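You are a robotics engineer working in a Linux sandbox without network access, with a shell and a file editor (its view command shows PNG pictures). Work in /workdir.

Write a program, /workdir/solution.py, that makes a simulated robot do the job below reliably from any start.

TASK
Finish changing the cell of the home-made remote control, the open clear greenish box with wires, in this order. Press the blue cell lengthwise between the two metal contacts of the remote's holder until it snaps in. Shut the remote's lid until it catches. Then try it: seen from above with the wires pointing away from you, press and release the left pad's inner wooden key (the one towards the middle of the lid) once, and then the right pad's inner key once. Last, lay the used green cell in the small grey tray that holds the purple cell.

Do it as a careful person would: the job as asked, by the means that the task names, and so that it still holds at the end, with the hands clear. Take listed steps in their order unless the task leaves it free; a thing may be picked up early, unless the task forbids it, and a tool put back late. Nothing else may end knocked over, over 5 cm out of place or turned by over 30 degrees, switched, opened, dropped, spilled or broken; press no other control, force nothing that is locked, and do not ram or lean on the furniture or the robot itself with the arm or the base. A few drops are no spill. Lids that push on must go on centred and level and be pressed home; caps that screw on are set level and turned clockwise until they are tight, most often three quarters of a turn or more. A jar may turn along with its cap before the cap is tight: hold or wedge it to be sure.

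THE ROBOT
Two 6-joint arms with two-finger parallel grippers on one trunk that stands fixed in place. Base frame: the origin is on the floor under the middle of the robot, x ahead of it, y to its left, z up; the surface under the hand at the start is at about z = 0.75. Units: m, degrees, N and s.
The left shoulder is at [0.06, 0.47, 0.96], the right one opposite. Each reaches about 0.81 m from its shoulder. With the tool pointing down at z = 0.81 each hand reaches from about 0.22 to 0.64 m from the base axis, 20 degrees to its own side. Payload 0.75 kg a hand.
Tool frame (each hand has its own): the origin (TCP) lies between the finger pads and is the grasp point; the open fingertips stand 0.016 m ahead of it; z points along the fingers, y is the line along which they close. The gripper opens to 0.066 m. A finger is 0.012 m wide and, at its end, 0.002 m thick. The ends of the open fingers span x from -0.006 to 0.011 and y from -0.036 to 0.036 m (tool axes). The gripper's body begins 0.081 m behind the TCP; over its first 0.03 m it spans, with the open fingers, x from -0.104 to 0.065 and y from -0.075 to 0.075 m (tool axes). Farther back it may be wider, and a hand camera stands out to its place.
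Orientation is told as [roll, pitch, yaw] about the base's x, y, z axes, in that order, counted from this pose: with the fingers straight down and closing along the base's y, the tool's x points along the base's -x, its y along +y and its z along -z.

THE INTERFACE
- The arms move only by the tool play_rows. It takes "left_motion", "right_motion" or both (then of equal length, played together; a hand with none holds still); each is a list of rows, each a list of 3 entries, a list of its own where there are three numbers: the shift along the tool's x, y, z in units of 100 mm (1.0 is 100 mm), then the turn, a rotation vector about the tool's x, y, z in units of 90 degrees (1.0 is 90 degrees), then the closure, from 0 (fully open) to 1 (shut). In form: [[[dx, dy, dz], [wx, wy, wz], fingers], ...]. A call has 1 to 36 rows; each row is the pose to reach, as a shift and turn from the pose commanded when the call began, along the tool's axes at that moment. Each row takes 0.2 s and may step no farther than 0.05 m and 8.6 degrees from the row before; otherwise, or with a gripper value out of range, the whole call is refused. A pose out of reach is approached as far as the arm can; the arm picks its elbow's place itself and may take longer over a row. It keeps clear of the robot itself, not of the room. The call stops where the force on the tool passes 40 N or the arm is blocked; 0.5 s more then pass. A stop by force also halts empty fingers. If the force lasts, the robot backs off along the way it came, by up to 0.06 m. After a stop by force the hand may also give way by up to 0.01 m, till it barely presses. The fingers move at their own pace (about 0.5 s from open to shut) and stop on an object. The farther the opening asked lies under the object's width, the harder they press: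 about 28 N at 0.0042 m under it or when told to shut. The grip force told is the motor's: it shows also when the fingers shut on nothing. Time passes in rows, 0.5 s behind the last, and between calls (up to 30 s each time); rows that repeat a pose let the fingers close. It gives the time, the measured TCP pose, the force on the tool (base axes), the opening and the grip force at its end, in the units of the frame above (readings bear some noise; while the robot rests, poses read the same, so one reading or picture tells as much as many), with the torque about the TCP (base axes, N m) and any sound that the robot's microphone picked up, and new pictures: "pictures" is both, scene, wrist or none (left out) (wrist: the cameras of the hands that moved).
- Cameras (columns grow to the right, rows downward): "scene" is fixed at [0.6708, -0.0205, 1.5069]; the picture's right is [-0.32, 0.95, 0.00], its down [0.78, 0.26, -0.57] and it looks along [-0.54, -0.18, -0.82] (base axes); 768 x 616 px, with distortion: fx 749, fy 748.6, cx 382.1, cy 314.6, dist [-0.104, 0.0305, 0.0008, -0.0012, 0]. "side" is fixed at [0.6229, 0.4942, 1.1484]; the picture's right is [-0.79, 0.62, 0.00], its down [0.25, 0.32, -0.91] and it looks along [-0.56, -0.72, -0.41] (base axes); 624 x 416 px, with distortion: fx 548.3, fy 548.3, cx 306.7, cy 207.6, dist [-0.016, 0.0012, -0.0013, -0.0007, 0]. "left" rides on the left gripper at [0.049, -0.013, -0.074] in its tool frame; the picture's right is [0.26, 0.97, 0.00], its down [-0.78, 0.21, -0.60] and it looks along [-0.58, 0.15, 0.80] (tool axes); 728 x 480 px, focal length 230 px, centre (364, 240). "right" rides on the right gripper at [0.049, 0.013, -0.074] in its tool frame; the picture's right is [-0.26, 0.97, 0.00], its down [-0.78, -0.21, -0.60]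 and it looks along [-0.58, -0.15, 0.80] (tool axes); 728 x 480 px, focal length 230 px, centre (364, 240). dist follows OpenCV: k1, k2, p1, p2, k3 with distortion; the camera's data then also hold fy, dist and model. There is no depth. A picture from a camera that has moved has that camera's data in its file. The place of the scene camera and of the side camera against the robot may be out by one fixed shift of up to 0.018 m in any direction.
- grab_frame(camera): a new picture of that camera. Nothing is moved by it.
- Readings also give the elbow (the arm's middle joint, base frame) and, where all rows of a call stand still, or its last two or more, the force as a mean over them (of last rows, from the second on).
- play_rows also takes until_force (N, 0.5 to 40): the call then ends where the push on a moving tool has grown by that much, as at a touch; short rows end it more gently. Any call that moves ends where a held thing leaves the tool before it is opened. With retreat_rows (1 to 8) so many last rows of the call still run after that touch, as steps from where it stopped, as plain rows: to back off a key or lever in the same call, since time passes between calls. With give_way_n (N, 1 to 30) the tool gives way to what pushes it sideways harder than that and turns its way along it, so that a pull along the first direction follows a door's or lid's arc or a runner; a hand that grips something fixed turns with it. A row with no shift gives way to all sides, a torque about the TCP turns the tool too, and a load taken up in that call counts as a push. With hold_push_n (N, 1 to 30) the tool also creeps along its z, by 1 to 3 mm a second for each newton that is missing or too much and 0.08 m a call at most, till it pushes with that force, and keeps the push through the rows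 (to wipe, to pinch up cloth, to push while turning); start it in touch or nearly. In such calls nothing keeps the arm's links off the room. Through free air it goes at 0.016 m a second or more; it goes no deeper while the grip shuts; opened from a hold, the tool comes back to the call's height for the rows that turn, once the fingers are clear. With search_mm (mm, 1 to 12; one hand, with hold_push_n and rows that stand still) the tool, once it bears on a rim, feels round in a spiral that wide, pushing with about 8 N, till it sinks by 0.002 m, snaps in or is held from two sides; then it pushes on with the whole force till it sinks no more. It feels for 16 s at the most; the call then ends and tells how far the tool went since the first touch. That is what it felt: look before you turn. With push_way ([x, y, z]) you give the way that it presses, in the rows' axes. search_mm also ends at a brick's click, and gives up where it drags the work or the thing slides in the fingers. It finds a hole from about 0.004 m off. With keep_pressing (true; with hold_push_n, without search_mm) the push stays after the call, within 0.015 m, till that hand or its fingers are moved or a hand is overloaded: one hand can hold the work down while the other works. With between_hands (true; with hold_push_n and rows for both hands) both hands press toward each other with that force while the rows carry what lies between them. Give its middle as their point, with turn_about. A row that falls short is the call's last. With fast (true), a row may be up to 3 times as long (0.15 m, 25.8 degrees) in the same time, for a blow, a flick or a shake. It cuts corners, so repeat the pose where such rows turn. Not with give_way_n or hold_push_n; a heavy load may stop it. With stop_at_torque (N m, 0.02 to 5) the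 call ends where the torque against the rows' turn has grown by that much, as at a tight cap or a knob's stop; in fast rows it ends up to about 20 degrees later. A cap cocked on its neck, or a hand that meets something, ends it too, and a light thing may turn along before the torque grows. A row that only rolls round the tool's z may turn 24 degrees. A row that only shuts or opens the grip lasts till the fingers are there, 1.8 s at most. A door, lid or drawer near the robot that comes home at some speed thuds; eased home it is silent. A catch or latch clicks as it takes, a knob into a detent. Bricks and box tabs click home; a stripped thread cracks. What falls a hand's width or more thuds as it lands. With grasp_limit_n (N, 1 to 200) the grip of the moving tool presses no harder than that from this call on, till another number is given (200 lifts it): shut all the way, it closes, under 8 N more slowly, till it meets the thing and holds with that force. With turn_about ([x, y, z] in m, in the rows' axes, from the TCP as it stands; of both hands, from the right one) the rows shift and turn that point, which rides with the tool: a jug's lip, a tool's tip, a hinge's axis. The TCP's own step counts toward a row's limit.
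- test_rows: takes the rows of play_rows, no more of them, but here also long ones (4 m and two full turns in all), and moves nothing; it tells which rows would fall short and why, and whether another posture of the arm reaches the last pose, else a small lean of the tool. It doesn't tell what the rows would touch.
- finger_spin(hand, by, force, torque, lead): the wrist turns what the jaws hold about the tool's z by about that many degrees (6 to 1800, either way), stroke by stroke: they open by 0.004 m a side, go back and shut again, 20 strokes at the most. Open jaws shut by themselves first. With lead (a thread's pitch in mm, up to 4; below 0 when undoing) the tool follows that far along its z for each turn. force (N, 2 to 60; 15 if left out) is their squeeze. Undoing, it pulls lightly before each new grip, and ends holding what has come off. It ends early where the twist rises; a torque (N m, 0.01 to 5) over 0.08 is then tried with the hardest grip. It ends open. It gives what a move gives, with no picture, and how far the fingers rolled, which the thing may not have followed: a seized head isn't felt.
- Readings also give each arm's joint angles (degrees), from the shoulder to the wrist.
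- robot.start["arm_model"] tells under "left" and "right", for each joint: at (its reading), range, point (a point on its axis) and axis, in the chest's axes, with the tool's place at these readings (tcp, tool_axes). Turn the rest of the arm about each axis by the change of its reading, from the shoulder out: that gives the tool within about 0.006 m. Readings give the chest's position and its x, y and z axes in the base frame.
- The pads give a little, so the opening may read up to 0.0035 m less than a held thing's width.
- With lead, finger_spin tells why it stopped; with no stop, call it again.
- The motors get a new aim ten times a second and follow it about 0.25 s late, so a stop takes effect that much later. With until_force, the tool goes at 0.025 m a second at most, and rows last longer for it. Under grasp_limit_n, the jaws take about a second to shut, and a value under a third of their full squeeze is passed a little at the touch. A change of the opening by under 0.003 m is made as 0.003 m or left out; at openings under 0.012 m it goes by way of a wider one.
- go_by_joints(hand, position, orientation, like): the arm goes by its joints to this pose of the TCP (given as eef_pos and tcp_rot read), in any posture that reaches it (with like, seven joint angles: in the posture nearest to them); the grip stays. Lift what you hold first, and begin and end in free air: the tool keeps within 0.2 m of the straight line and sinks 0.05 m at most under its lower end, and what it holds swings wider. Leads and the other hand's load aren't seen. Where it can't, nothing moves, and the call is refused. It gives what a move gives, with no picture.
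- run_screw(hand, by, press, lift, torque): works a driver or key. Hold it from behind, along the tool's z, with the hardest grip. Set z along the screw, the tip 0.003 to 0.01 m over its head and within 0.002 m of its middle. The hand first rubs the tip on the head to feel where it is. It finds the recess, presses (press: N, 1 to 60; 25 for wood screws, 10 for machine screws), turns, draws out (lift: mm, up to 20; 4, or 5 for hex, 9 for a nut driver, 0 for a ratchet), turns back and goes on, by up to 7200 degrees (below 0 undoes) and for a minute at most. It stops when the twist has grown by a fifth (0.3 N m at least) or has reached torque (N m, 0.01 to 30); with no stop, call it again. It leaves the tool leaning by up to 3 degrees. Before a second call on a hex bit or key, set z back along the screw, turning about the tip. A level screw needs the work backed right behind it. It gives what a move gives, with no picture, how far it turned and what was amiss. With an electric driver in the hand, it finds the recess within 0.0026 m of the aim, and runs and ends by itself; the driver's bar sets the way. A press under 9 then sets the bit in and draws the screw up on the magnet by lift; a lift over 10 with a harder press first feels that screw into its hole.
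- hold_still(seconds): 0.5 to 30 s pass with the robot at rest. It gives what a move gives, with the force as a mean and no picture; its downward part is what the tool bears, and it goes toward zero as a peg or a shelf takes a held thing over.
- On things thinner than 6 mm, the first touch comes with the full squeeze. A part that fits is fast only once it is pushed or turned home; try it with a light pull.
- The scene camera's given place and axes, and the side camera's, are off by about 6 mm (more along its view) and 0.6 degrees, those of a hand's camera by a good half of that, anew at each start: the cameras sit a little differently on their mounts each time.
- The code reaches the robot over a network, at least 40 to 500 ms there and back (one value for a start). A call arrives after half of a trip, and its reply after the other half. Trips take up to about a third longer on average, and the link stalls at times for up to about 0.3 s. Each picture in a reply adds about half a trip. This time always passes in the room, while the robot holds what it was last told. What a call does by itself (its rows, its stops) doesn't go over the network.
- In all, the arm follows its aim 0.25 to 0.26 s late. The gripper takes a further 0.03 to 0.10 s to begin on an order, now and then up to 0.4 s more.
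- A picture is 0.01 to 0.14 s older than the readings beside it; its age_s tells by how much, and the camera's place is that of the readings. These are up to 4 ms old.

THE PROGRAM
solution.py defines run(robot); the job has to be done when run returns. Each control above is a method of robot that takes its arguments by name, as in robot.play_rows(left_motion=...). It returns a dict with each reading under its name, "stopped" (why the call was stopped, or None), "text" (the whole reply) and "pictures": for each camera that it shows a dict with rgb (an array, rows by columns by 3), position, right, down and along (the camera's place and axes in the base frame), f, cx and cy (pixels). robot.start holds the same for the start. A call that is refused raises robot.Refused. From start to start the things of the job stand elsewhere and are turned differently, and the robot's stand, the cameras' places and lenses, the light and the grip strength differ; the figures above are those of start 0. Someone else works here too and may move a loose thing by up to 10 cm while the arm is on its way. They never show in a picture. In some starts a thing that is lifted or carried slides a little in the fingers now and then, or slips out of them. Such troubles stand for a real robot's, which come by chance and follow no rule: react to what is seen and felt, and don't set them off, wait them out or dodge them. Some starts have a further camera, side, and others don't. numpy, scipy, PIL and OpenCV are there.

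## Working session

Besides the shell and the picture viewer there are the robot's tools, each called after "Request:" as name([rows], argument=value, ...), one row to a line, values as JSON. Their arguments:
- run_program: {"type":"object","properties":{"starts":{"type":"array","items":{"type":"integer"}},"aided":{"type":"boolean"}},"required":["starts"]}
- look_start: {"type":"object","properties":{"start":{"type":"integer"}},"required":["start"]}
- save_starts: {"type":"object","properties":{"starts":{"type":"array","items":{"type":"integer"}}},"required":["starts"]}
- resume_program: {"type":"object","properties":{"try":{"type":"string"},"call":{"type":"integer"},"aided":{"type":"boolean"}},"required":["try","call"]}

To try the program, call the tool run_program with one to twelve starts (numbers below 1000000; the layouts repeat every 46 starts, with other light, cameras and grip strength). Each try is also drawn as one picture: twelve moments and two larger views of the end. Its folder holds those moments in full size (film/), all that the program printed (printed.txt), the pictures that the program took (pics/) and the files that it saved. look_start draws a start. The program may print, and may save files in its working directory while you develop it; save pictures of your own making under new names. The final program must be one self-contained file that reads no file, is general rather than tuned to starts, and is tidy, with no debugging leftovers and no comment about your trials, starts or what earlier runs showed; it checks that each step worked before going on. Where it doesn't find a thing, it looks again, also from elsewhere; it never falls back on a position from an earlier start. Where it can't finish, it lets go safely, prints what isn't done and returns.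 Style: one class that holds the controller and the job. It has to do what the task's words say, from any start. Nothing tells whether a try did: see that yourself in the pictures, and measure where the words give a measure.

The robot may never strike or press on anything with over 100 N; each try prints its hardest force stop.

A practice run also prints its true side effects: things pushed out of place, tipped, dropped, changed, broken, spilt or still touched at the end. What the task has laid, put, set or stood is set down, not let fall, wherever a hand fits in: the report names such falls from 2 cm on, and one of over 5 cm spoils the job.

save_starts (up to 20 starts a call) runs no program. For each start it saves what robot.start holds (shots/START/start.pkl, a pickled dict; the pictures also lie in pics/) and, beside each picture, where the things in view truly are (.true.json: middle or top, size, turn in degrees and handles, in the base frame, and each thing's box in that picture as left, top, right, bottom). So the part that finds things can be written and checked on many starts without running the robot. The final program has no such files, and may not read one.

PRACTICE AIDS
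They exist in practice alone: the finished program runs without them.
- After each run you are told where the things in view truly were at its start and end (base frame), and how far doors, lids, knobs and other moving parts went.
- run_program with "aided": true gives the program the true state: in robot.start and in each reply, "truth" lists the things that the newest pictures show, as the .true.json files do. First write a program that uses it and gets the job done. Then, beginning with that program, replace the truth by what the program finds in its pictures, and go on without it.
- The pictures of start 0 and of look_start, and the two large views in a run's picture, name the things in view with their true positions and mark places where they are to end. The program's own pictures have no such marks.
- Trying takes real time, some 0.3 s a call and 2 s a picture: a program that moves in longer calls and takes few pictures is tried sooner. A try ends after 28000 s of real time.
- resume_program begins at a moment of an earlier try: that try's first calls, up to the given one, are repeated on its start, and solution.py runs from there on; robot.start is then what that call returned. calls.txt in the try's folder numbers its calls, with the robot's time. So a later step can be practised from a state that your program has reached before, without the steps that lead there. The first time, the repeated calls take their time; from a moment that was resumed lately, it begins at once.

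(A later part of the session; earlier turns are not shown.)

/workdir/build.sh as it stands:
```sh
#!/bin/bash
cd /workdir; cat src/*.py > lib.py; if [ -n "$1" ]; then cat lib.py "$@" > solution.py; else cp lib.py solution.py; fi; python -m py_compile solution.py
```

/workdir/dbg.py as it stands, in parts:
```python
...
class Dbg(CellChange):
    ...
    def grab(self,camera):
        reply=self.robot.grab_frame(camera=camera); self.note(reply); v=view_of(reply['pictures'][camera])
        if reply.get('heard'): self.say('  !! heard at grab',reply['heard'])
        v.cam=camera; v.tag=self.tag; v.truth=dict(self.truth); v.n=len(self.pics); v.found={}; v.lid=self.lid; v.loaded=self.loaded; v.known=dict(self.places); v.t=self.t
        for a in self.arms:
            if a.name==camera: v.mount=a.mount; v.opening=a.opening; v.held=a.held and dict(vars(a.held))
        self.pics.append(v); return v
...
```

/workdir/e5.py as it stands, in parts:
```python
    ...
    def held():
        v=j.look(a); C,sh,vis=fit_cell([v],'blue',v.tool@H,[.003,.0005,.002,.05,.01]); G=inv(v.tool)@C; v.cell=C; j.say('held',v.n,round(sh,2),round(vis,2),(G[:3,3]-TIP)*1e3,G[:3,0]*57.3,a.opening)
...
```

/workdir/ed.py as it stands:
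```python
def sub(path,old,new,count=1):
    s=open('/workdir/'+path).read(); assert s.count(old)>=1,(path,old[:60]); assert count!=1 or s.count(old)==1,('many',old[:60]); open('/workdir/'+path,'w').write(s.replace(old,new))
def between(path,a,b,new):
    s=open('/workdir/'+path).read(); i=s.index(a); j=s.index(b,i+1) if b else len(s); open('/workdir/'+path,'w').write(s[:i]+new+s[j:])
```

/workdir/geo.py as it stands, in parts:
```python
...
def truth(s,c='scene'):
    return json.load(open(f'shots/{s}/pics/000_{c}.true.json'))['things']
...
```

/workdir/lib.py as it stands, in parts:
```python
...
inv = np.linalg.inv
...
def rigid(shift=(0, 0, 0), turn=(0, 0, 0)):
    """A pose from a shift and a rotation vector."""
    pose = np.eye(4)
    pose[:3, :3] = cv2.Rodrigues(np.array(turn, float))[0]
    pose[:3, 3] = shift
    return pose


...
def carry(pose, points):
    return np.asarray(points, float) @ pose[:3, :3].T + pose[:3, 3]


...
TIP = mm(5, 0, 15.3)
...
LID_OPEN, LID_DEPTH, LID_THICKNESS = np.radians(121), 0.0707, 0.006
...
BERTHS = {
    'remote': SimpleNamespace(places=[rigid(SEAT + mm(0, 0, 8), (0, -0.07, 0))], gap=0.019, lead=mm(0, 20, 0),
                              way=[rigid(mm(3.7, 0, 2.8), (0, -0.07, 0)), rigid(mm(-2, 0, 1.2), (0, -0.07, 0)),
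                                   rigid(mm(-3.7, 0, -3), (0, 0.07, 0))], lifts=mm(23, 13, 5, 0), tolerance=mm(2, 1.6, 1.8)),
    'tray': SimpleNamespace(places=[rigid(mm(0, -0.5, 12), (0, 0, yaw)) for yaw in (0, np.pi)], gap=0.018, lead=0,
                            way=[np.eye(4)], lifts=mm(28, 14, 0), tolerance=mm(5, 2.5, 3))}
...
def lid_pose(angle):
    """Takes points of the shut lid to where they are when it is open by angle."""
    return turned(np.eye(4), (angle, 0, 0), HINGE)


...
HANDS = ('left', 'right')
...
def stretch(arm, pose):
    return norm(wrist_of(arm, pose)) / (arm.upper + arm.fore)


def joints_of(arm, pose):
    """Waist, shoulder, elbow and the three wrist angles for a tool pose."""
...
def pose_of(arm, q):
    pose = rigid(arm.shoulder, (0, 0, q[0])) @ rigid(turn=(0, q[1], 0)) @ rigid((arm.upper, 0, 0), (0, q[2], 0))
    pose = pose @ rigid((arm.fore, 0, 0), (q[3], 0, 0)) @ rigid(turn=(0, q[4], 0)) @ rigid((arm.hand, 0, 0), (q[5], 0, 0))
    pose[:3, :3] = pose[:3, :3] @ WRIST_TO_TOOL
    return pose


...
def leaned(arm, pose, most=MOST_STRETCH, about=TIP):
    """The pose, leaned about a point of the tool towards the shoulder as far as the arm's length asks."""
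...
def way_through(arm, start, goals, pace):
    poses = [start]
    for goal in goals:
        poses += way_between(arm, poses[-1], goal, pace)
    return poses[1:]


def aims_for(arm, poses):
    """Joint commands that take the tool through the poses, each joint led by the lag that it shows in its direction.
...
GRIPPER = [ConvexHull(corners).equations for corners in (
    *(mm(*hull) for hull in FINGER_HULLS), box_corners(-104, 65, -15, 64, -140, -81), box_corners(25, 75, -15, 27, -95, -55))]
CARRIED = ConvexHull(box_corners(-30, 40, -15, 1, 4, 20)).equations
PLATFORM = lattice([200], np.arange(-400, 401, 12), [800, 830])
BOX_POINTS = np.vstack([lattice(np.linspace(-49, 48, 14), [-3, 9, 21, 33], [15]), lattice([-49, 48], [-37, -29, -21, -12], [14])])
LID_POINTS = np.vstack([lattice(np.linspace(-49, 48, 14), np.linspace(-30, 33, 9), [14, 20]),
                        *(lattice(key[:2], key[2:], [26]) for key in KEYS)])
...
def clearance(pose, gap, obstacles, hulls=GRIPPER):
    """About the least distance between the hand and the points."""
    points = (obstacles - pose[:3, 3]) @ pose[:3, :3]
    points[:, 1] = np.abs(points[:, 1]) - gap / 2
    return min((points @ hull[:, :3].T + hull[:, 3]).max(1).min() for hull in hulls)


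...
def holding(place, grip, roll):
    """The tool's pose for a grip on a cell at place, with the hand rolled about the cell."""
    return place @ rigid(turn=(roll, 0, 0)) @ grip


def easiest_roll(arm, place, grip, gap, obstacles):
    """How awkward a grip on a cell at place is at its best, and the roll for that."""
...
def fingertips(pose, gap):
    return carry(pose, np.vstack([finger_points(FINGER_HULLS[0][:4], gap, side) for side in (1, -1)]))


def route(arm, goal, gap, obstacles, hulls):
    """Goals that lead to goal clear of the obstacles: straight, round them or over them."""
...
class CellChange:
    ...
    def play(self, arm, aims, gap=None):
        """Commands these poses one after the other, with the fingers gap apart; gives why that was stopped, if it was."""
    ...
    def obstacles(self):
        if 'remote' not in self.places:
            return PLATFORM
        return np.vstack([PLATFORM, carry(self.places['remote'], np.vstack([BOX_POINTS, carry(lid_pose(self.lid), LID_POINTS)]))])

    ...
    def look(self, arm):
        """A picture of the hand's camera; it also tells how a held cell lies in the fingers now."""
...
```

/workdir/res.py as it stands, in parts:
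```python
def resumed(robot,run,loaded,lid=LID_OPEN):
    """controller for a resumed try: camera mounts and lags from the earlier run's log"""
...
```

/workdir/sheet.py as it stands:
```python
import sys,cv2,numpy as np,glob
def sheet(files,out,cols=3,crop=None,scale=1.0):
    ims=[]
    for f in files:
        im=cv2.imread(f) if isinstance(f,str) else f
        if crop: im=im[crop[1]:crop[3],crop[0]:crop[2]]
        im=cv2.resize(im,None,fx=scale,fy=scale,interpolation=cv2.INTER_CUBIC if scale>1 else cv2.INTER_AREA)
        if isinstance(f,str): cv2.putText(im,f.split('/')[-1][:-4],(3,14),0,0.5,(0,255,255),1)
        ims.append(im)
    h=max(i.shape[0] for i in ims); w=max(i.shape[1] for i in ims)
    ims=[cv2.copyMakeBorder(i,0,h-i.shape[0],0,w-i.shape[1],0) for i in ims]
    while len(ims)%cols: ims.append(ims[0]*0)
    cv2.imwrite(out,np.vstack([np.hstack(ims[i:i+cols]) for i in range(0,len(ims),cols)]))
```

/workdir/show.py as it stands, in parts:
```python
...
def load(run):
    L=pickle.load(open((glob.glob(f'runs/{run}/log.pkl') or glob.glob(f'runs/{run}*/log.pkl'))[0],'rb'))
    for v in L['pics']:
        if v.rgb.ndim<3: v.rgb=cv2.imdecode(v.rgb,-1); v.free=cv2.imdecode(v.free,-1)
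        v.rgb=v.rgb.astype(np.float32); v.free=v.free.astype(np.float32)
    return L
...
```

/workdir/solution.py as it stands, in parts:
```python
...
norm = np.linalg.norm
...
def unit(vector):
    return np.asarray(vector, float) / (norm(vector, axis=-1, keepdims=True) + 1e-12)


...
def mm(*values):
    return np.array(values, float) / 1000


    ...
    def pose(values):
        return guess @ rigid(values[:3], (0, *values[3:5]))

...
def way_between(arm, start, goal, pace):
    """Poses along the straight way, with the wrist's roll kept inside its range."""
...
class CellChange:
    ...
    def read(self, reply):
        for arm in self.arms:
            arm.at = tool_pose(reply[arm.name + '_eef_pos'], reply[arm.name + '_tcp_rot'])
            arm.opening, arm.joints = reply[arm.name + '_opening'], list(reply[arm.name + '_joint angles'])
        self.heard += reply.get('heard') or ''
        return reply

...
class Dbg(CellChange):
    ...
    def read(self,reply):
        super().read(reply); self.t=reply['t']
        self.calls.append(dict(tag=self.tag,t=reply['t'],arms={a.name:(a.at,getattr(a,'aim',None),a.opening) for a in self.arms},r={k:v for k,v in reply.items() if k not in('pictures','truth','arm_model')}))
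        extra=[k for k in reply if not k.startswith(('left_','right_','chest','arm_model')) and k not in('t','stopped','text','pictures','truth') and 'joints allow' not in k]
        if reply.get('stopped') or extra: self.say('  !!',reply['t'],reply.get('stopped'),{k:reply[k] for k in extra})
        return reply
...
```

View /workdir/v/a.png

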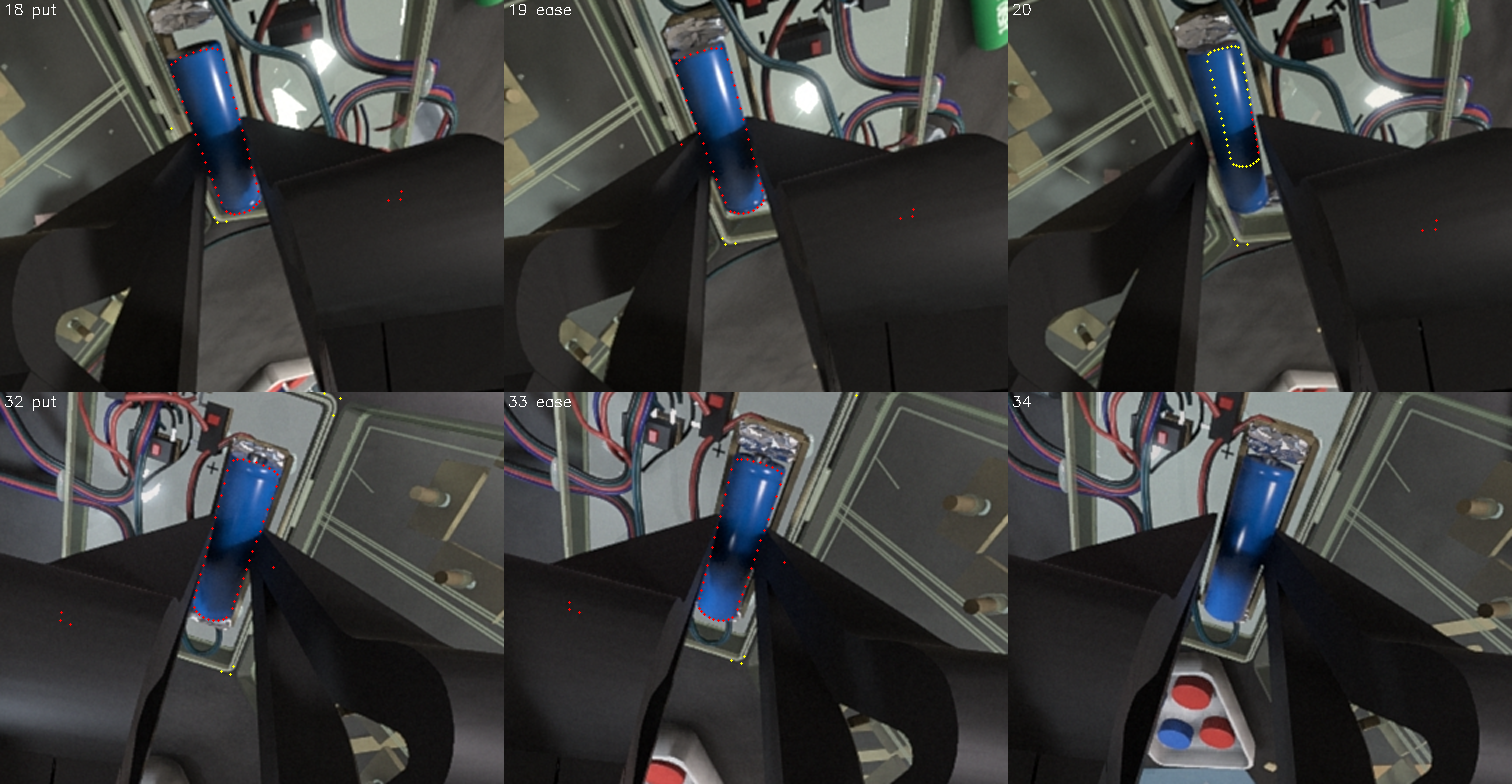

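```bash
cd /workdir; python - <<'E'
from show import *
import glob
for d in sorted(glob.glob('runs/01[03]_*')+glob.glob('runs/009_*')):
    L=pickle.load(open(d+'/log.pkl','rb')); C=L['calls']
    for a,b in zip(C,C[1:]):
        for h in HANDS:
            if b['tag']=='put' and a['arms'][h][2]<0.0135 and b['arms'][h][2]>0.0145:
                v=[v for v in L['pics'] if v.t<=a['t']+.01 and v.cam==h][-1]
                if 'remote' in v.found:
                    T=inv(v.found['remote'])@v.tool
                    f=fingertips(T,0.0126)*1e3
                    print(d[5:],h,b['arms'][h][2],'tips Y %.1f %.1f z %.1f %.1f'%(f[:4,1].mean(),f[4:,1].mean(),f[:4,2].min(),f[4:,2].min()),'axis',T[:3,2]*57.3)
E
sed -n '/^put left remote/,/raise_lid/p' runs/013_start2/log.txt | cut -c1-200 | grep -v move
```

```text
009_start1 left 0.0186 tips Y -30.1 -15.5 z 13.6 12.4 axis [ 20.3  -4.6 -53.4]
009_start26 right 0.0188 tips Y -29.8 -15.2 z 10.4 10.3 axis [-22.7   0.1 -52.6]
009_start28 left 0.0186 tips Y -15.1 -29.5 z 13.6 11.1 axis [  2.9   9.9 -56.4]
010_start1 left 0.0197 tips Y -30.2 -15.6 z 14.4 13.1 axis [ 18.1  -4.8 -54.2]
010_start12 right 0.0198 tips Y -29.1 -14.6 z 13.6 12.2 axis [  7.9  -5.  -56.5]
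010_start12 right 0.0184 tips Y -29.1 -14.6 z 13.6 12.4 axis [  7.4  -4.5 -56.6]
010_start13 right 0.0191 tips Y -15.0 -29.5 z 13.9 15.1 axis [ -0.3  -4.8 -57.1]
010_start13 right 0.0186 tips Y -13.8 -28.3 z 17.0 18.2 axis [ -2.9  -4.8 -57. ]
010_start2 left 0.0185 tips Y -29.3 -14.8 z 13.9 12.5 axis [-10.4  -5.3 -56.1]
010_start2 left 0.0196 tips Y -28.8 -14.3 z 14.8 13.6 axis [-11.8  -4.8 -55.9]
010_start2 left 0.0196 tips Y -29.9 -15.4 z 14.2 13.0 axis [ -6.3  -4.6 -56.8]
010_start9 right 0.0186 tips Y -30.8 -16.7 z 15.5 11.7 axis [ 10.7 -14.6 -54.3]
013_start12 right 0.0196 tips Y -14.6 -29.2 z 10.5 11.7 axis [ -2.3  -4.7 -57.1]
013_start13 right 0.0196 tips Y -14.4 -28.9 z 10.7 11.9 axis [ -0.6  -4.8 -57.1]
013_start2 left 0.0185 tips Y -30.9 -16.5 z 13.3 10.8 axis [-15.6  -9.7 -54.3]
013_start22 right 0.017 tips Y -16.1 -30.6 z 9.9 10.7 axis [  4.9  -2.9 -57. ]
013_start28 left 0.016 tips Y -28.2 -13.8 z 8.9 11.4 axis [ -2.1   9.9 -56.4]
put left remote t=93/71
   24 left remote [0.84] 0.1s d[-1.6 -3.2  0.9] tip[ 2.1 -3.3 38.7] cell[-0.3 -2.3 43.2] [-0.5  7.7] true[-1.8 -2.6 42. ] lid 120 rc [515 109] 143
   25 left remote [0.82] 0.1s d[-0.6 -0.3 -0.7] tip[  5.6 -20.2  24.9] cell[  3.1 -19.3  29.2] [-0.3  8.7] true[  2.2 -19.6  28. ] lid 120 rc [515 109] 143
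   26 left remote [0.8] 0.1s d[-0.1 -0.5  0. ] tip[  7.  -23.3  17.1] cell[  4.5 -22.5  21.5] [0.1 8.7] true[  3.3 -22.6  21. ] lid 120 rc [515 109] 143
   27 left remote [0.79] 0.1s d[ 0.1 -0.2  0.4] tip[  7.1 -23.7  13.9] cell[  4.8 -22.9  18.3] [0.1 8.8] true[  3.9 -23.4  18. ] lid 120 rc [515 109] 143
   28 left remote [0.8] 0.1s d[-0.2  0.1 -0.5] tip[  7.9 -21.4  12. ] cell[  5.1 -20.6  15.9] [ 0.6 12.6] true[  4.2 -20.6  16. ] lid 120 rc [515 109] 143
   29 left remote [0.76] 0.1s d[0.5 0.3 0.2] tip[  9.  -23.   12.1] cell[  6.5 -22.1  16.2] [ 0.  12.5] true[  5.9 -21.7  16. ] lid 120 rc [516 110] 144
   30 left remote [0.66] 0.1s d[ 3.2 -3.5  0.3] tip[  2.5 -23.2  11. ] cell[  2.4 -22.4  15.9] [-0.3 -1.7] true[  0.7 -23.   15. ] lid 121 rc [520 108] 144
   EASE False
   31 left remote [0.77] 0.1s d[1.1 2.6 0.5] tip[ 0.6  5.6 35.1] cell[-1.6  6.3 38.8] [0.4 9.7] true[-2.7  5.4 38. ] lid 121 rc [520 108] 144
   32 left remote [0.78] 0.1s d[-0.4 -0.5 -0.9] tip[  4.9 -20.5  27.9] cell[  2.9 -19.8  31.8] [0.1 8. ] true[  1.9 -19.6  31. ] lid 121 rc [520 108] 144
   33 left remote [0.76] 0.1s d[-0.1 -0.4  0.3] tip[  6.4 -20.9  19.5] cell[  4.4 -20.3  23.3] [0. 9.] true[  3.9 -20.7  23. ] lid 121 rc [520 108] 144
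   34 left remote [0.73] 0.1s d[-0.2 -0.  -0. ] tip[  5.6 -21.9  15.2] cell[  3.6 -21.2  19.1] [-0.3  8.3] true[  3.1 -21.2  19. ] lid 121 rc [520 108] 144
   35 left remote [0.65] 0.1s d[ 3.1 -3.5 -0.1] tip[  2.6 -23.   11.4] cell[  2.6 -22.3  15.8] [-0.1 -2.1] true[ -0.2 -23.6  15. ] lid 121 rc [523 106] 144
   EASE False
   36 left remote [0.78] 0.1s d[0.3 2.9 0.6] tip[-0.7  4.  40.8] cell[-2.8  4.7 44.5] [0.  8.7] true[-4.3  4.3 44. ] lid 122 rc [522 107] 144
   37 left remote [0.79] 0.1s d[-0.3 -0.2 -0.7] tip[  2.  -20.5  31.4] cell[  0.  -19.8  35.2] [0.1 8.4] true[ -1.7 -19.8  35. ] lid 122 rc [522 107] 144
   38 left remote [0.76] 0.1s d[-0.4 -0.2 -0.3] tip[  3.2 -23.7  23.5] cell[  1.2 -22.9  27.3] [-0.1  7.7] true[ -0.2 -23.6  27. ] lid 122 rc [522 107] 144
   39 left remote [0.73] 0.1s d[-0.3 -0.6  0.5] tip[  6.7 -23.1  13.8] cell[  4.7 -22.4  17.5] [0.2 9.3] true[  2.9 -22.6  17. ] lid 122 rc [522 107] 144
   40 left remote [0.72] 0.1s d[-0.4  0.2 -0. ] tip[  8.6 -21.9  14.2] cell[  6.7 -21.1  18. ] [0.2 8.6] true[  5.9 -21.7  18. ] lid 122 rc [522 107] 144
   41 left remote [0.72] 0.1s d[ 0.1  0.3 -0.2] tip[  6.8 -24.6  17. ] cell[  4.8 -24.   20.6] [-0.1  6.5] true[  4.  -24.3  20. ] lid 122 rc [522 107] 144
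   42 left remote [0.66] 0.1s d[ 3.5 -2.6 -0.1] tip[  2.1 -23.7  13.6] cell[  0.5 -23.1  17.6] [ 0.8 -0. ] true[ -1.1 -23.4  17. ] lid 122 rc [526 106] 143
   EASE True
   43 left remote [0.64] 0.1s d[1.9 1.7 2.1] tip[ 15.5 -14.3  68.2] lid 125 rc [527 106] 143
   43 left blue [0.91] 0.0s d[ 6.9 -0.8 -5.5] tip[24.7 11.3 56.2]
   cell_in [ -4.8 -24.    9.9] [57.1  1.8  4.1] true [  0.5 -22.2  15. ] 27
   44 left remote [0.49, 0.63] 1.1s d[0.1 0.3 4. ] tip[18.  36.3 67.8] lid 125 rc [527 106] 143
   measured 0.83 [ -5.2 -24.3   8.9] [57.2  1.9  3.6]
press_cell 12 t=140/139
   45 left remote [0.75] 0.2s d[ 0.7  2.2 -5.6] tip[ 12.3 -17.5  54.3] lid 125 rc [527 106] 143
   46 left remote [0.76] 0.1s d[-1.  -0.5 -0.5] tip[ 10.7 -23.1  38.8] lid 125 rc [527 106] 143
   47 left remote [0.76] 0.1s d[-0.3 -0.3 -0.1] tip[ 12.6 -22.5  27. ] lid 125 rc [527 106] 143
   push [ -5.   0. -12.] '' lean 5
   48 left remote [0.81] 0.1s d[ 3.9 -0.6 -0.5] tip[ 15.8 -17.1  58.4] lid 125 rc [530 105] 142
   48 left blue [1.0] 0.0s d[ 0.6  1.5 -4.6] tip[18.1  8.  50.2]
   cell_in [ -2.3 -22.7   7.8] [57.3  1.3 -0. ] true [  0.2 -21.4  11. ] 26
   49 left remote [0.75] 0.1s d[ 0.6 -0.6  2.6] tip[14.7 40.1 53.6] lid 125 rc [530 105] 142
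   measured 0.88 [ -1.  -22.3  10.7] [57.2  1.8  1.9]
press_cell 18 t=154/152
   50 left remote [0.82] 0.1s d[-0.9  0.9 -3.1] tip[  6.6 -24.   51.6] lid 125 rc [530 105] 142
   51 left remote [0.8] 0.1s d[-0.5 -0.7  0.1] tip[  7.7 -24.4  38. ] lid 125 rc [530 105] 142
   52 left remote [0.79] 0.1s d[-0.3 -0.4 -0.1] tip[  8.1 -19.9  26.4] lid 125 rc [530 105] 142
   53 left remote [0.79] 0.1s d[ 0.1  0.2 -0.2] tip[  8.4 -22.1  26.9] lid 125 rc [530 105] 142
  !! 164.1 None {'heard': 'snap'}
   push [ -4.   0. -18.] 'snap' lean 4
   54 left remote [0.84] 0.1s d[2.5 0.3 0.4] tip[ 10.7 -14.3  53.5] lid 125 rc [531 104] 142
   54 left blue [0.93] 0.0s d[ 3.  -0.5 -4.7] tip[15.2 11.  49.3]
   cell_in [ -3.3 -23.2   3.4] [57.3  1.5  1.1] true [ -0.6 -22.    9. ] 20
   55 left remote [0.73] 0.1s d[-0.  -0.5  2.7] tip[11.2 43.  49.6] lid 125 rc [531 104] 142
   measured 0.79 [ -1.6 -22.4   8.3] [56.8  2.4  7.1]
raise_lid left 1 t=168/165
```

```bash
cd /workdir; sed -n '/^pick blue/,/^put/p' runs/013_start12/log.txt | cut -c1-170 | head -24; cat > s2.py <<'E'
from show import *
L=load('013_start1'); P=L['pics']; arm=L['arms'][0]
v=P[14]; R=v.known['remote']; arm.at=v.tool
obst=np.vstack([PLATFORM, carry(R, np.vstack([BOX_POINTS, carry(lid_pose(LID_OPEN), LID_POINTS)]))])
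c=[c for c in L['calls'] if 71<c['t']<78]
for k in c: print(k['t'],k['arms']['left'][0][:3,3]*1e3, carry(inv(R)@k['arms']['left'][0],TIP)*1e3,(inv(R)@k['arms']['left'][0])[:3,2]*57.3)
cell=v.inhand
berth=BERTHS['remote']
cost,roll=easiest_roll(arm,R@berth.places[0],inv(cell),berth.gap,obst); print(cost,roll)
goal=leaned(arm,R@rigid(berth.lead)@holding(berth.places[0]@berth.way[0],rigid((0,0,.023))@inv(cell),roll),about=cell[:3,3])
hulls=GRIPPER+[CARRIED]
goals=route(arm,goal,.0125,obst,hulls)
for p in way_through(arm,arm.at,goals,.018):
    T=inv(R)@p; print(carry(T,TIP)*1e3,T[:3,2]*57.3,T[:3,0]*57.3,'%.0f'%(clearance(p,.0125,obst,hulls)*1e3),'%.3f'%stretch(arm,p))
E
python s2.py
```

```text
pick blue t=34/26
   plan right total 8.4 here 7.4 side 1.0 off 0 pitch 4 roll -5
   8 right blue [1.0] 0.0s d[ 4.  -2.  -1.4] tip[ 0.5  5.4 96.3]
   9 right blue [1.0] 0.0s d[-0.6 -2.2 -0.4] tip[-1.2  6.3 46.4]
     move right 43.3 1 err [-0.6  4.   8.1] str 0.627 lean 6
   10 right blue [0.63, 0.58] 0.1s d[ 0.  -1.  -0.3] tip[-4.3  2.  23.6]
  !! 45.0 stopped in row 6 (right hand): the force on the tool passed its limit at 40 N (the readings are from after the stop); the commanded pose is now the measured one
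  !! 45.9 None {'stops so far': '1, the hardest at 40 N'}
SETBACK 45.9 RuntimeError('the right arm was stopped (stopped in row 6 (right hand): the force on the tool passed its limit at 40 N (the readings are from after the stop)
recover t=46/43
  !! 48.2 None {'stops so far': '1, the hardest at 40 N'}
inspect remote t=48/49
  !! 49.9 None {'stops so far': '1, the hardest at 40 N'}
     move right 49.9 1 err [ 0.6 -1.2 -3.4] str 0.728 lean 0
   11 right remote [-0.02, 0.87] 0.9s d[15.4 -3.7  1.1] tip[ 10.  -11.8  99.4] lid 89 rc [ 405 -203] -90
inspect blue t=50/52
  !! 54.8 None {'stops so far': '1, the hardest at 40 N'}
     move right 54.8 1 err [1.3 1.1 2.5] str 0.592 lean 0
   12 right blue [1.0] 0.0s d[-3.   4.1  2.9] tip[ 6.9 -9.9 95.4]
find_plus_end right t=55/56
     groove 12 axis [ 0. -1.] 0.29
pick blue t=55/56
   plan right total 2.4 here 1.6 side -1.0 off -0 pitch -4 roll 10
  !! 60.1 None {'stops so far': '1, the hardest at 40 N'}
71.1 [390.3 -85.5 795.2] [  45.9 -285.6   39.8] [ 25.3  -1.7 -51.4]
77.2 [596.6 120.9 797.4] [-7.4  2.2 36.3] [ 28.3  -9.2 -49. ]
2.77921953176285 -0.17453292519943295
[  43.  -276.8   53.6] [ 25.4  -1.9 -51.4] [ 41.4 -33.1  21.6] 54 0.920
[  41.2 -267.7   67.5] [ 25.5  -2.1 -51.3] [ 42.  -32.   22.2] 52 0.918
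[  39.5 -258.7   81.5] [ 25.5  -2.3 -51.2] [ 42.6 -30.9  22.7] 59 0.916
[  37.6 -249.6   95.4] [ 25.6  -2.6 -51.2] [ 43.2 -29.8  23.1] 68 0.915
[  35.8 -240.6  109.4] [ 25.7  -2.8 -51.1] [ 43.7 -28.7  23.6] 81 0.915
[  32.7 -223.5  109.3] [ 25.9  -3.2 -51. ] [ 44.7 -26.3  24.4] 82 0.910
[  29.5 -206.5  109.1] [ 26.1  -3.7 -50.9] [ 45.7 -23.7  25.2] 80 0.905
[  26.3 -189.4  109. ] [ 26.3  -4.2 -50.7] [ 46.6 -21.1  25.9] 71 0.902
[  23.1 -172.4  108.9] [ 26.5  -4.6 -50.6] [ 47.4 -18.4  26.5] 59 0.900
[  19.9 -155.4  108.8] [ 26.7  -5.1 -50.5] [ 48.1 -15.7  27. ] 49 0.899
[  16.7 -138.3  108.6] [ 26.8  -5.5 -50.3] [ 48.6 -13.   27.4] 38 0.899
[  13.5 -121.3  108.5] [ 27.   -6.  -50.2] [ 49.1 -10.3  27.7] 26 0.900
[  10.2 -104.2  108.3] [ 27.2  -6.4 -50. ] [49.5 -7.8 27.9] 13 0.902
[  7.  -87.2 108.2] [ 27.4  -6.9 -49.9] [49.7 -5.4 28. ] 10 0.905
[  3.7 -70.2 108. ] [ 27.5  -7.3 -49.7] [49.9 -3.2 28.1] 10 0.910
[  0.5 -53.2 107.8] [ 27.7  -7.8 -49.6] [49.9 -1.1 28.1] 13 0.915
[ -2.8 -36.2 107.7] [ 27.8  -8.3 -49.4] [50.   0.8 28. ] 22 0.921
[ -4.1 -28.8  93.6] [ 27.9  -8.5 -49.3] [50.   1.4 28. ] 21 0.921
[ -5.4 -21.3  79.5] [ 28.   -8.7 -49.2] [49.9  2.1 28. ] 20 0.922
[ -6.8 -13.9  65.5] [ 28.1  -8.9 -49.2] [49.9  2.6 28. ] 19 0.924
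[-8.1 -6.5 51.4] [ 28.1  -9.1 -49.1] [49.9  3.1 28. ] 12 0.927
[-9.4  0.9 37.3] [ 28.2  -9.3 -49. ] [49.9  3.6 28. ] 3 0.930
```

```bash
cd /workdir; ls runs/013_start1 runs/013_start1/film; grep -n "" runs/013_start1/calls.txt | sed -n 38,46p | cut -c1-300; python show.py 013_start1 14 15; 
```

```text
runs/013_start1:
calls.txt
film
film.png
log.pkl
log.txt
pics
printed.txt
solution.py

runs/013_start1/film:
00_0s.png
01_23s.png
02_37s.png
03_54s.png
04_77s.png
05_100s.png
06_121s.png
07_155s.png
08_206s.png
09_248s.png
10_311s.png
11_364s.png
38:38 71.3 s grab_frame
39:39 77.2 s play_rows
40:40 77.5 s grab_frame
41:41 82.5 s play_rows
42:42 82.8 s grab_frame
43:43 85.8 s play_rows
44:44 86.0 s grab_frame
45:45 88.7 s play_rows
46:46 89.0 s grab_frame
```

```bash
cd /workdir; cat res.py; head -40 x2.py
```

```text
def resumed(robot,run,loaded,lid=LID_OPEN):
    """controller for a resumed try: camera mounts and lags from the earlier run's log"""
    global J
    now=robot.start; s=int(run.split('start')[-1]); L=pickle.load(open(f'/workdir/runs/{run}/log.pkl','rb'))
    fake=SimpleNamespace(start=pickle.load(open(f'/workdir/shots/{s}/start.pkl','rb')))
    J=Dbg(fake); J.robot=robot; J.read(now); J.loaded=loaded; J.lid=lid
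    v=[v for v in L['pics'] if v.t<=now['t']+.01][-1]; J.places={**v.known,**v.found}; J.truth=dict(v.truth)
    for a,b in zip(J.arms,L['arms']):
        a.mount,a.lag=b.mount,b.lag; a.closure=1-a.opening/OPEN_GAP; a.parked=abs(a.at[1,3])>.4
        if v.cam==a.name and v.held: a.held=SimpleNamespace(**v.held); a.closure=1
        J.take_over(a)
    J.hand=next((a for a in J.arms if a.name==v.cam),None)
    return J
def run(robot):
    t=round(robot.start['t'])
    try: scenario(robot,t)
    finally: J.say('END',J.t); J.save()
def scenario(robot,t):
    J=resumed(robot,{121:'010_start2',229:'009_start1'}[t],True); arm=J.hand
    J.hover(arm,'remote',arm.at[:3,0]*(1,1,0)); J.move(arm,leaned(arm,rigid((0,0,-.06))@arm.at)); cell=J.measure_cell(arm)
    for f in (10,16,22,26):
        arm,h=J.press_cell(cell,f); cell=J.measure_cell(arm); print(f,h,cell[:3,3]*1e3,cell[:3,0]*57.3)
        if 'snap' in h: break
```

View /workdir/v/a.png

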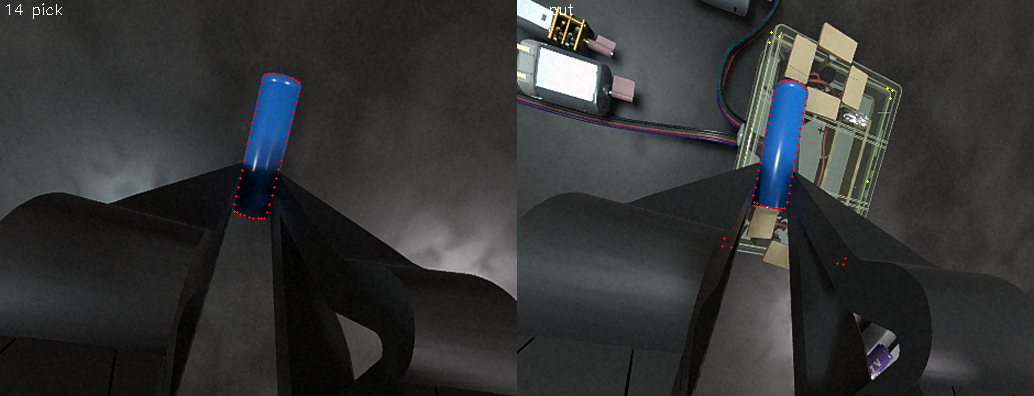

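```bash
cd /workdir; cat > x2.py <<'E'
def scenario(robot,t):
    J=resumed(robot,'013_start1',False); arm=J.hand; J.look(arm); R=J.places['remote']; obst=J.obstacles()
    cell=arm.held.cell; berth=BERTHS['remote']
    cost,roll=easiest_roll(arm,R@berth.places[0],inv(cell),berth.gap,obst)
    goal=leaned(arm,R@rigid(berth.lead)@holding(berth.places[0]@berth.way[0],rigid((0,0,.023))@inv(cell),roll),about=cell[:3,3])
    goals=route(arm,goal,.0125,obst,GRIPPER+[CARRIED]); poses=way_through(arm,arm.at,goals,.018)
    aims=[pose_of(arm,q) for q in aims_for(arm,poses)[0]]
    for k in range(0,len(aims),3):
        J.play(arm,aims[k:k+3]); v=J.grab('scene')
        print(k,carry(inv(R)@arm.aim,TIP)*1e3,carry(inv(R)@arm.at,TIP)*1e3,J.truth['remote control lid']['now'],carry(inv(R),J.truth['blue']['centre'])*1e3)
E
./build.sh dbg.py res.py x2.py
```

```text
(no output)
```

Request:
resume_program(try="013_start1", call=38, aided=true)

```text
start 1: the program ran to its end; ended at 89 s after 19 calls; force stops 0; side effects: cell blue is still touched; picture: runs/014_start1/film.png
truly, at the start (base frame, m): remote control middle [0.603, 0.1, 0.76], turned -55.0 degrees; remote control lid middle [0.552, 0.066, 0.792], turned to 120.2 degrees (shut 0.0, open 125.0); left pad inner key middle [0.536, 0.076, 0.795], slid to -0.0 (shut 0.0, open 0.002); right pad inner key middle [0.559, 0.043, 0.797], slid to -0.0 (shut 0.0, open 0.002); lithium cell middle [0.371, 0.071, 0.757], turned 175.0 degrees; cell tray top [0.44, 0.15, 0.753], turned -90.0 degrees; craft stick offcut middle [0.475, 0.352, 0.751], turned 10.0 degrees; lithium cell middle [0.464, 0.15, 0.761], turned -89.0 degrees; cell tray middle [0.44, 0.15, 0.757], turned -90.0 degrees; lithium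 cell middle [0.4, -0.12, 0.757], turned -90.0 degrees; left pad outer key middle [0.52, 0.099, 0.797], slid to -0.0 (shut 0.0, open 0.002); craft stick middle [0.54, 0.316, 0.751], turned -82.0 degrees; craft stick middle [0.54, 0.235, 0.751], turned -87.0 degrees; craft stick middle [0.547, 0.262, 0.751], turned -80.0 degrees; left pad forward key middle [0.522, 0.083, 0.808], slid to -0.0 (shut 0.0, open 0.002); craft stick middle [0.554, 0.289, 0.751], turned -87.0 degrees
truly, at the end (base frame, m): remote control middle [0.603, 0.1, 0.76], turned -55.0 degrees; remote control lid middle [0.552, 0.066, 0.792], turned to 120.2 degrees (shut 0.0, open 125.0); left pad inner key middle [0.536, 0.076, 0.795], slid to -0.0 (shut 0.0, open 0.002); right pad inner key middle [0.559, 0.043, 0.797], slid to -0.0 (shut 0.0, open 0.002); lithium cell middle [0.371, 0.071, 0.757], turned 175.0 degrees; cell tray top [0.44, 0.15, 0.753], turned -90.0 degrees; lithium cell middle [0.606, 0.105, 0.786], turned -58.0 degrees; left pad reverse key middle [0.533, 0.091, 0.785], slid to -0.0 (shut 0.0, open 0.002); left pad outer key middle [0.52, 0.099, 0.797], slid to -0.0 (shut 0.0, open 0.002); left pad forward key middle [0.522, 0.083, 0.808], slid to -0.0 (shut 0.0, open 0.002); right pad reverse key middle [0.571, 0.037, 0.785], slid to -0.0 (shut 0.0, open 0.002); far small motor flag middle [0.682, 0.14, 0.758], turned to 0.0 degrees (shut 0.0, open 360.0); far small motor middle [0.686, 0.143, 0.758], turned 123.0 degrees; far gear motor flag middle [0.684, 0.122, 0.755], turned to -0.0 degrees (shut 0.0, open 360.0); right pad forward key middle [0.56, 0.028, 0.809], slid to -0.0 (shut 0.0, open 0.002); right pad outer key middle [0.573, 0.022, 0.796], slid to -0.0 (shut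 0.0, open 0.002)
truly, parts that move: remote control lid turns from 0 (shut) to 125 (open) degrees: 120.2 at the start, 120.2 to 120.2 on the way, 120.2 at the end; left pad inner key slides from 0 (shut) to 2 (open) mm: -0 at the start, -0 to -0 on the way, -0 at the end; right pad inner key slides from 0 (shut) to 2 (open) mm: -0 at the start, -0 to -0 on the way, -0 at the end; left pad outer key slides from 0 (shut) to 2 (open) mm: -0 at the start, -0 to -0 on the way, -0 at the end; left pad forward key slides from 0 (shut) to 2 (open) mm: -0 at the start, -0 to -0 on the way, -0 at the end; right pad forward key slides from 0 (shut) to 2 (open) mm: -0 at the start, -0 to -0 on the way, -0 at the end; right pad reverse key slides from 0 (shut) to 2 (open) mm: -0 at the start, -0 to -0 on the way, -0 at the end; right pad outer key slides from 0 (shut) to 2 (open) mm: -0 at the start, -0 to -0 on the way, -0 at the end
0 [  40.4 -263.2   73.3] [  32.3 -263.4   39.6] 120.2 [  40.6 -269.1   38.3]
3 [  34.2 -235.7  115.7] [  27.6 -239.4   82.7] 120.2 [  34.7 -244.    81.7]
6 [  26.7 -184.5  117.4] [  18.2 -190.    85.4] 120.2 [  27.8 -193.4   84.5]
9 [  18.3 -133.5  121.2] [   9.6 -138.2   86.4] 120.2 [  19.1 -140.3   86.2]
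12 [  7.7 -83.2 113.8] [  2.3 -86.3  98.2] 120.2 [ 12.5 -87.2  99. ]
15 [ -1.9 -32.5 114.7] [ -5.8 -34.3 104.2] 120.2 [  3.7 -34.1 104.7]
18 [-4.1 -8.2 73.7] [-10.1 -12.6  63.4] 120.2 [  0.5 -11.9  64.2]
21 [-6.6  7.2 45.9] [-11.6   2.3  36. ] 120.2 [-0.7  3.  35.8]
```

```bash
cd /workdir; cat >> s2.py <<'E'
print(np.degrees(arm.lag))
c=[c for c in L['calls'] if c['t']<71.2][-1]; arm.aim=c['arms']['left'][1]
poses=way_through(arm,arm.at,goals,.018)
print(np.degrees(joints_of(arm,arm.at)),np.degrees(joints_of(arm,arm.at)-joints_of(arm,arm.aim)))
for p in poses[:9]: print(np.degrees(joints_of(arm,p)))
for c in L['calls']:
    at,aim,_=c['arms']['left']
    if aim is not None and 50<c['t']<90: print(c['t'],c['tag'],np.degrees(joints_of(arm,at)),np.degrees(joints_of(arm,at)-joints_of(arm,aim)))
E
python s2.py | tail -32
```

```text
[  0.5 -53.2 107.8] [ 27.7  -7.8 -49.6] [49.9 -1.1 28.1] 13 0.915
[ -2.8 -36.2 107.7] [ 27.8  -8.3 -49.4] [50.   0.8 28. ] 22 0.921
[ -4.1 -28.8  93.6] [ 27.9  -8.5 -49.3] [50.   1.4 28. ] 21 0.921
[ -5.4 -21.3  79.5] [ 28.   -8.7 -49.2] [49.9  2.1 28. ] 20 0.922
[ -6.8 -13.9  65.5] [ 28.1  -8.9 -49.2] [49.9  2.6 28. ] 19 0.924
[-8.1 -6.5 51.4] [ 28.1  -9.1 -49.1] [49.9  3.1 28. ] 12 0.927
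[-9.4  0.9 37.3] [ 28.2  -9.3 -49. ] [49.9  3.6 28. ] 3 0.930
[[-0.4  0.4 -0.  -0.  -0.2 -0.3]
 [ 0.2  1.2  0.5  0.3  0.3  0.4]]
[ -59.6  -23.9   45.1    1.7   43.4 -147.4] [-0.1  2.9  0.4  0.   0.2  0.1]
[ -58.7  -25.8   46.1    0.7   44.2 -147.2]
[ -57.7  -27.6   46.8   -0.2   45.1 -147. ]
[ -56.7  -29.3   47.3   -1.1   46.2 -146.9]
[ -55.7  -30.9   47.6   -2.    47.5 -146.7]
[ -54.7  -32.3   47.5   -2.8   48.9 -146.5]
[ -52.8  -33.1   49.1   -4.7   48.1 -146.3]
[ -50.8  -33.7   50.3   -6.5   47.5 -146. ]
[ -48.8  -34.2   51.1   -8.4   47.2 -145.7]
[ -46.8  -34.5   51.7  -10.3   47.1 -145.5]
53.9 pick [ -62.1  -26.3   36.9    3.4   55.6 -149.1] [ 0.1  0.6  0.8 -0.1 -0.3  0.1]
56.5 pick [ -60.4  -22.2   36.9    2.4   50.3 -147.7] [-0.   0.4  0.2 -0.2  0.3  0.2]
59.0 pick [ -60.3  -18.1   35.6    2.7   48.3 -148. ] [-0.2  0.3  1.2 -0.2 -0.  -0.1]
61.0 pick [ -60.   -15.5   33.7    2.6   47.4 -147.7] [-0.4  0.2  0.8  0.6  0.5 -0.8]
63.2 touch [ -59.9  -15.3   33.5    2.6   46.5 -147.6] [-0.3 -0.3  0.2  0.5  0.8 -0.7]
65.3 pick [ -60.   -17.1   37.1    1.8   45.  -147. ] [ 0.1  3.   0.4  0.2 -0.1 -0.1]
66.7 pick [ -59.6  -16.5   36.2    1.2   44.6 -146.8] [-0.1 -0.1  1.4 -0.3  0.1  0.4]
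69.0 pick [ -59.6  -16.2   35.8    1.5   44.6 -147.2] [-0.1  0.2  1.1 -0.   0.1 -0. ]
71.1 pick [ -59.6  -23.7   44.6    1.6   43.6 -147.2] [-0.   3.2 -0.1 -0.1  0.4  0.3]
77.2 put [ -26.6  -21.8   41.9  -27.6   51.1 -137.2] [-0.2  0.8  0.   0.4  0.7 -0.3]
82.5 put [-24.9 -29.   69.8 -84.7  31.  -78.4] [ 0.   0.1  0.1  1.2  0.2 -1. ]
85.8 put [-27.  -29.   69.4 -80.6  30.2 -84.3] [ 0.8  0.1  0.4  0.1  0.  -0.4]
88.7 put [-28.6 -30.   69.4 -79.3  27.5 -88.3] [ 0.2  2.7  0.6  0.2  0.1 -0.1]
```

```bash
cd /workdir; cat > s3.py <<'E'
exec(open('s2.py').read().split("goals=route")[0].replace('for k in c: print','for k in []: print'))
gap=.0125; obstacles=obst
straight = way_between(arm, arm.at, goal, 0.005)
aside = unit(np.cross(goal[:3, 3] - arm.at[:3, 3], (0, 0, 1)))
shifts = [size * aside for size in (0, 0.04, -0.04, 0.08, -0.08, 0.12, -0.12)] + [mm(0, 0, 35), mm(0, 0, 70)]
for shift in shifts:
    goals = [leaned(arm, rigid(shift) @ straight[int(share * len(straight))]) for share in (0.15, 0.85)] + [goal]
    poses = way_through(arm, arm.at, goals, 0.012)
    cl=[clearance(pose, gap, obstacles, hulls) for pose in poses]
    tight = sum(max(0, 0.022 - c) ** 2 for c in cl) / 0.01 ** 2
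    lean = max(norm(pose[:2, 2]) for pose in poses)
    print(shift*1e3,'%.1f %.1f'%(tight,tight + 10 * norm(shift) + 40 * shift[2] + (lean / 0.3) ** 4),len(way_through(arm,arm.at,goals,.018)),(np.array(cl[-16:])*1e3).round().astype(int))
print(P[15].held['cell'][:3,3]*1e3, cell[:3,3]*1e3, P[14].held['cell'][:3,3]*1e3)
E
python s3.py; diff runs/013_start1/solution.py solution.py | head
```

```text
2.77921953176285 -0.17453292519943295
[ 0. -0.  0.] 67.4 75.2 18 [24 24 16 11  6 -4 -7 -5 -5 -6 -6 -1  4 10  1  3]
[ 28.4 -28.2   0. ] 84.5 92.8 20 [ 8 10  8 -1 -6 -6 -3 -6 -6 -3  3  8  9  4  1  3]
[-28.4  28.2  -0. ] 69.6 77.9 20 [39 29 19 13  3 -7 -6 -4 -7 -6 -3  1  4  1  1  3]
[ 56.8 -56.3   0. ] 212.8 231.9 22 [-18 -13 -17 -15 -13 -12 -10  -8   1   8   6   3   0   1   0   3]
[-56.8  56.3  -0. ] 44.6 53.2 23 [21 20 21 11  4 -6 -2  2  4  6  8 10  8  4  2  3]
[ 85.2 -84.5   0. ] 447.0 494.8 26 [-24 -28 -29 -29 -29 -27 -26 -19 -10  -1  -1  -1   1   0   1   3]
[-85.2  84.5  -0. ] 20.5 29.6 28 [25 23 22 24 27 21 14  8  9 10 12 13  9  4  2  3]
[ 0.  0. 35.] 40.1 49.7 19 [39 32 24 18 10  2 -5 -7 -1  5 10 11 13 11  7  3]
[ 0.  0. 70.] 12.4 23.8 22 [30 22 13  9 10 10 12 17 22 20 20 20 18 15 10  3]
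[16.2 -0.2 15.6] [16.2 -0.2 15.6] [15.  0. 16.]
1443,1456c1443,1470
< _app=Dbg.approach
< def approach(self,arm,name,goal,lifts,tol,gap=None):
<     _app(self,arm,name,goal,lifts,tol,gap)
<     if name in HUES and self.pick_gap(name)==PICK_GAP:
<         keep=self.places[name]; z0=carry(arm.at,TIP)[2]; self.stack.append('touch')
<         self.push_down(arm,leaned(arm,rigid((0,0,-0.011))@arm.at)); v=self.look(arm); self.find(v,name); self.stack.pop()
<         low=fingertips(arm.at,arm.opening)[:,2].min(); v.low=low
<         self.say('   TOUCH',name,'went %.1f'%((z0-carry(arm.at,TIP)[2])*1e3),'cell over lowest tip %.1f'%((self.places[name][2,3]-low)*1e3))
<         self.places[name]=keep; self.move(arm,goal(0.012),pace=.008); self.move(arm,goal(0),pace=.008); self.track(arm,name)
```

```bash
cd /workdir; python - <<'E'
from ed import *
sub('x2.py',"arm=J.hand; J.look(arm);","arm=J.hand; arm.lag=np.radians([[-0.15, 0.4, 0.4, -0.3, -0.2, -0.1], [0.15, 2.9, 0.6, 0.3, 0.2, 0.1]]); J.look(arm);")
sub('x2.py',"for k in range(0,len(aims),3):\n        J.play(arm,aims[k:k+3])","for k in aims: print(carry(inv(R)@k,TIP)*1e3,end=' ')\n    for k in (0,16):\n        J.play(arm,aims[k:k+16])")
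E
./build.sh dbg.py res.py x2.py
```

```text
(no output)
```

Request:
resume_program(try="013_start1", call=38, aided=true)

```text
start 1: the program ran to its end; ended at 82 s after 7 calls; force stops 0; side effects: cell blue is still touched; picture: runs/015_start1/film.png
truly, at the start (base frame, m): remote control middle [0.603, 0.1, 0.76], turned -55.0 degrees; remote control lid middle [0.552, 0.066, 0.792], turned to 120.2 degrees (shut 0.0, open 125.0); left pad inner key middle [0.536, 0.076, 0.795], slid to -0.0 (shut 0.0, open 0.002); right pad inner key middle [0.559, 0.043, 0.797], slid to -0.0 (shut 0.0, open 0.002); lithium cell middle [0.371, 0.071, 0.757], turned 175.0 degrees; cell tray top [0.44, 0.15, 0.753], turned -90.0 degrees; craft stick offcut middle [0.475, 0.352, 0.751], turned 10.0 degrees; lithium cell middle [0.464, 0.15, 0.761], turned -89.0 degrees; cell tray middle [0.44, 0.15, 0.757], turned -90.0 degrees; lithium cell middle [0.4, -0.12, 0.757], turned -90.0 degrees; left pad outer key middle [0.52, 0.099, 0.797], slid to -0.0 (shut 0.0, open 0.002); craft stick middle [0.54, 0.316, 0.751], turned -82.0 degrees; craft stick middle [0.54, 0.235, 0.751], turned -87.0 degrees; craft stick middle [0.547, 0.262, 0.751], turned -80.0 degrees; left pad forward key middle [0.522, 0.083, 0.808], slid to -0.0 (shut 0.0, open 0.002); craft stick middle [0.554, 0.289, 0.751], turned -87.0 degrees
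truly, at the end (base frame, m): remote control middle [0.612, 0.093, 0.76], turned -50.0 degrees; remote control lid middle [0.611, 0.093, 0.77], turned to -0.0 degrees (shut 0.0, open 125.0); left pad inner key middle [0.604, 0.11, 0.775], slid to -0.0 (shut 0.0, open 0.002); right pad inner key middle [0.632, 0.081, 0.775], slid to -0.0 (shut 0.0, open 0.002); lithium cell middle [0.371, 0.071, 0.757], turned 175.0 degrees; cell tray top [0.44, 0.15, 0.753], turned -90.0 degrees; lithium cell middle [0.605, 0.102, 0.785], turned -60.0 degrees; left pad outer key middle [0.588, 0.133, 0.775], slid to -0.0 (shut 0.0, open 0.002); left pad forward key middle [0.606, 0.13, 0.775], slid to -0.0 (shut 0.0, open 0.002); left pad reverse key middle [0.586, 0.113, 0.775], slid to -0.0 (shut 0.0, open 0.002); right pad reverse key middle [0.629, 0.063, 0.775], slid to -0.0 (shut 0.0, open 0.002); right pad forward key middle [0.651, 0.08, 0.775], slid to -0.0 (shut 0.0, open 0.002); right pad outer key middle [0.648, 0.061, 0.775], slid to -0.0 (shut 0.0, open 0.002); far small motor flag middle [0.682, 0.14, 0.758], turned to 0.0 degrees (shut 0.0, open 360.0); far small motor middle [0.686, 0.143, 0.758], turned 123.0 degrees; far gear motor flag middle [0.684, 0.122, 0.755], turned to -0.0 degrees (shut 0.0, open 360.0)
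truly, parts that move: remote control lid turns from 0 (shut) to 125 (open) degrees: 120.2 at the start, -0 to 120.2 on the way, -0 at the end; left pad inner key slides from 0 (shut) to 2 (open) mm: -0 at the start, -0 to -0 on the way, -0 at the end; right pad inner key slides from 0 (shut) to 2 (open) mm: -0 at the start, -0 to -0 on the way, -0 at the end; left pad outer key slides from 0 (shut) to 2 (open) mm: -0 at the start, -0 to -0 on the way, -0 at the end; left pad forward key slides from 0 (shut) to 2 (open) mm: -0 at the start, -0 to -0 on the way, -0 at the end; right pad forward key slides from 0 (shut) to 2 (open) mm: -0 at the start, -0 to -0 on the way, -0 at the end; right pad outer key slides from 0 (shut) to 2 (open) mm: -0 at the start, -0 to -0 on the way, -0 at the end; right pad reverse key slides from 0 (shut) to 2 (open) mm: -0 at the start, -0 to -0 on the way, -0 at the end
[  52.  -284.3   69.5] [  49.6 -275.1   83.5] [  47.1 -265.9   97.6] [  44.6 -256.7  111.6] [  42.  -247.6  125.6] [  39.5 -238.5  139.6] [  37.7 -221.1  140.5] [  34.6 -203.8  140.6] [  31.5 -186.6  140.8] [  28.4 -169.3  140.9] [  24.  -152.5  140.3] [  20.8 -135.3  140.5] [  18.4 -136.5  114.1] [  15.3 -119.4  114.3] [  12.1 -102.3  114.5] [  8.9 -85.2 114.7] [  5.7 -68.2 114.9] [  2.5 -51.1 115.1] [ -0.8 -34.1 115.3] [ -0.8 -25.6 101.9] [ -2. -18.  88.] [ -3.2 -10.5  74. ] [-4.4 -2.9 60.1] [-5.5  4.7 46.1] 0 [  8.9 -85.2 114.7] [  5.  -87.8 103.3] 120.2 [ 12.2 -89.6  92. ]
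16 [-5.5  4.7 46.1] [-9.9  0.2 39.8] -0.0 [ 1.2  0.5 34.9]
```

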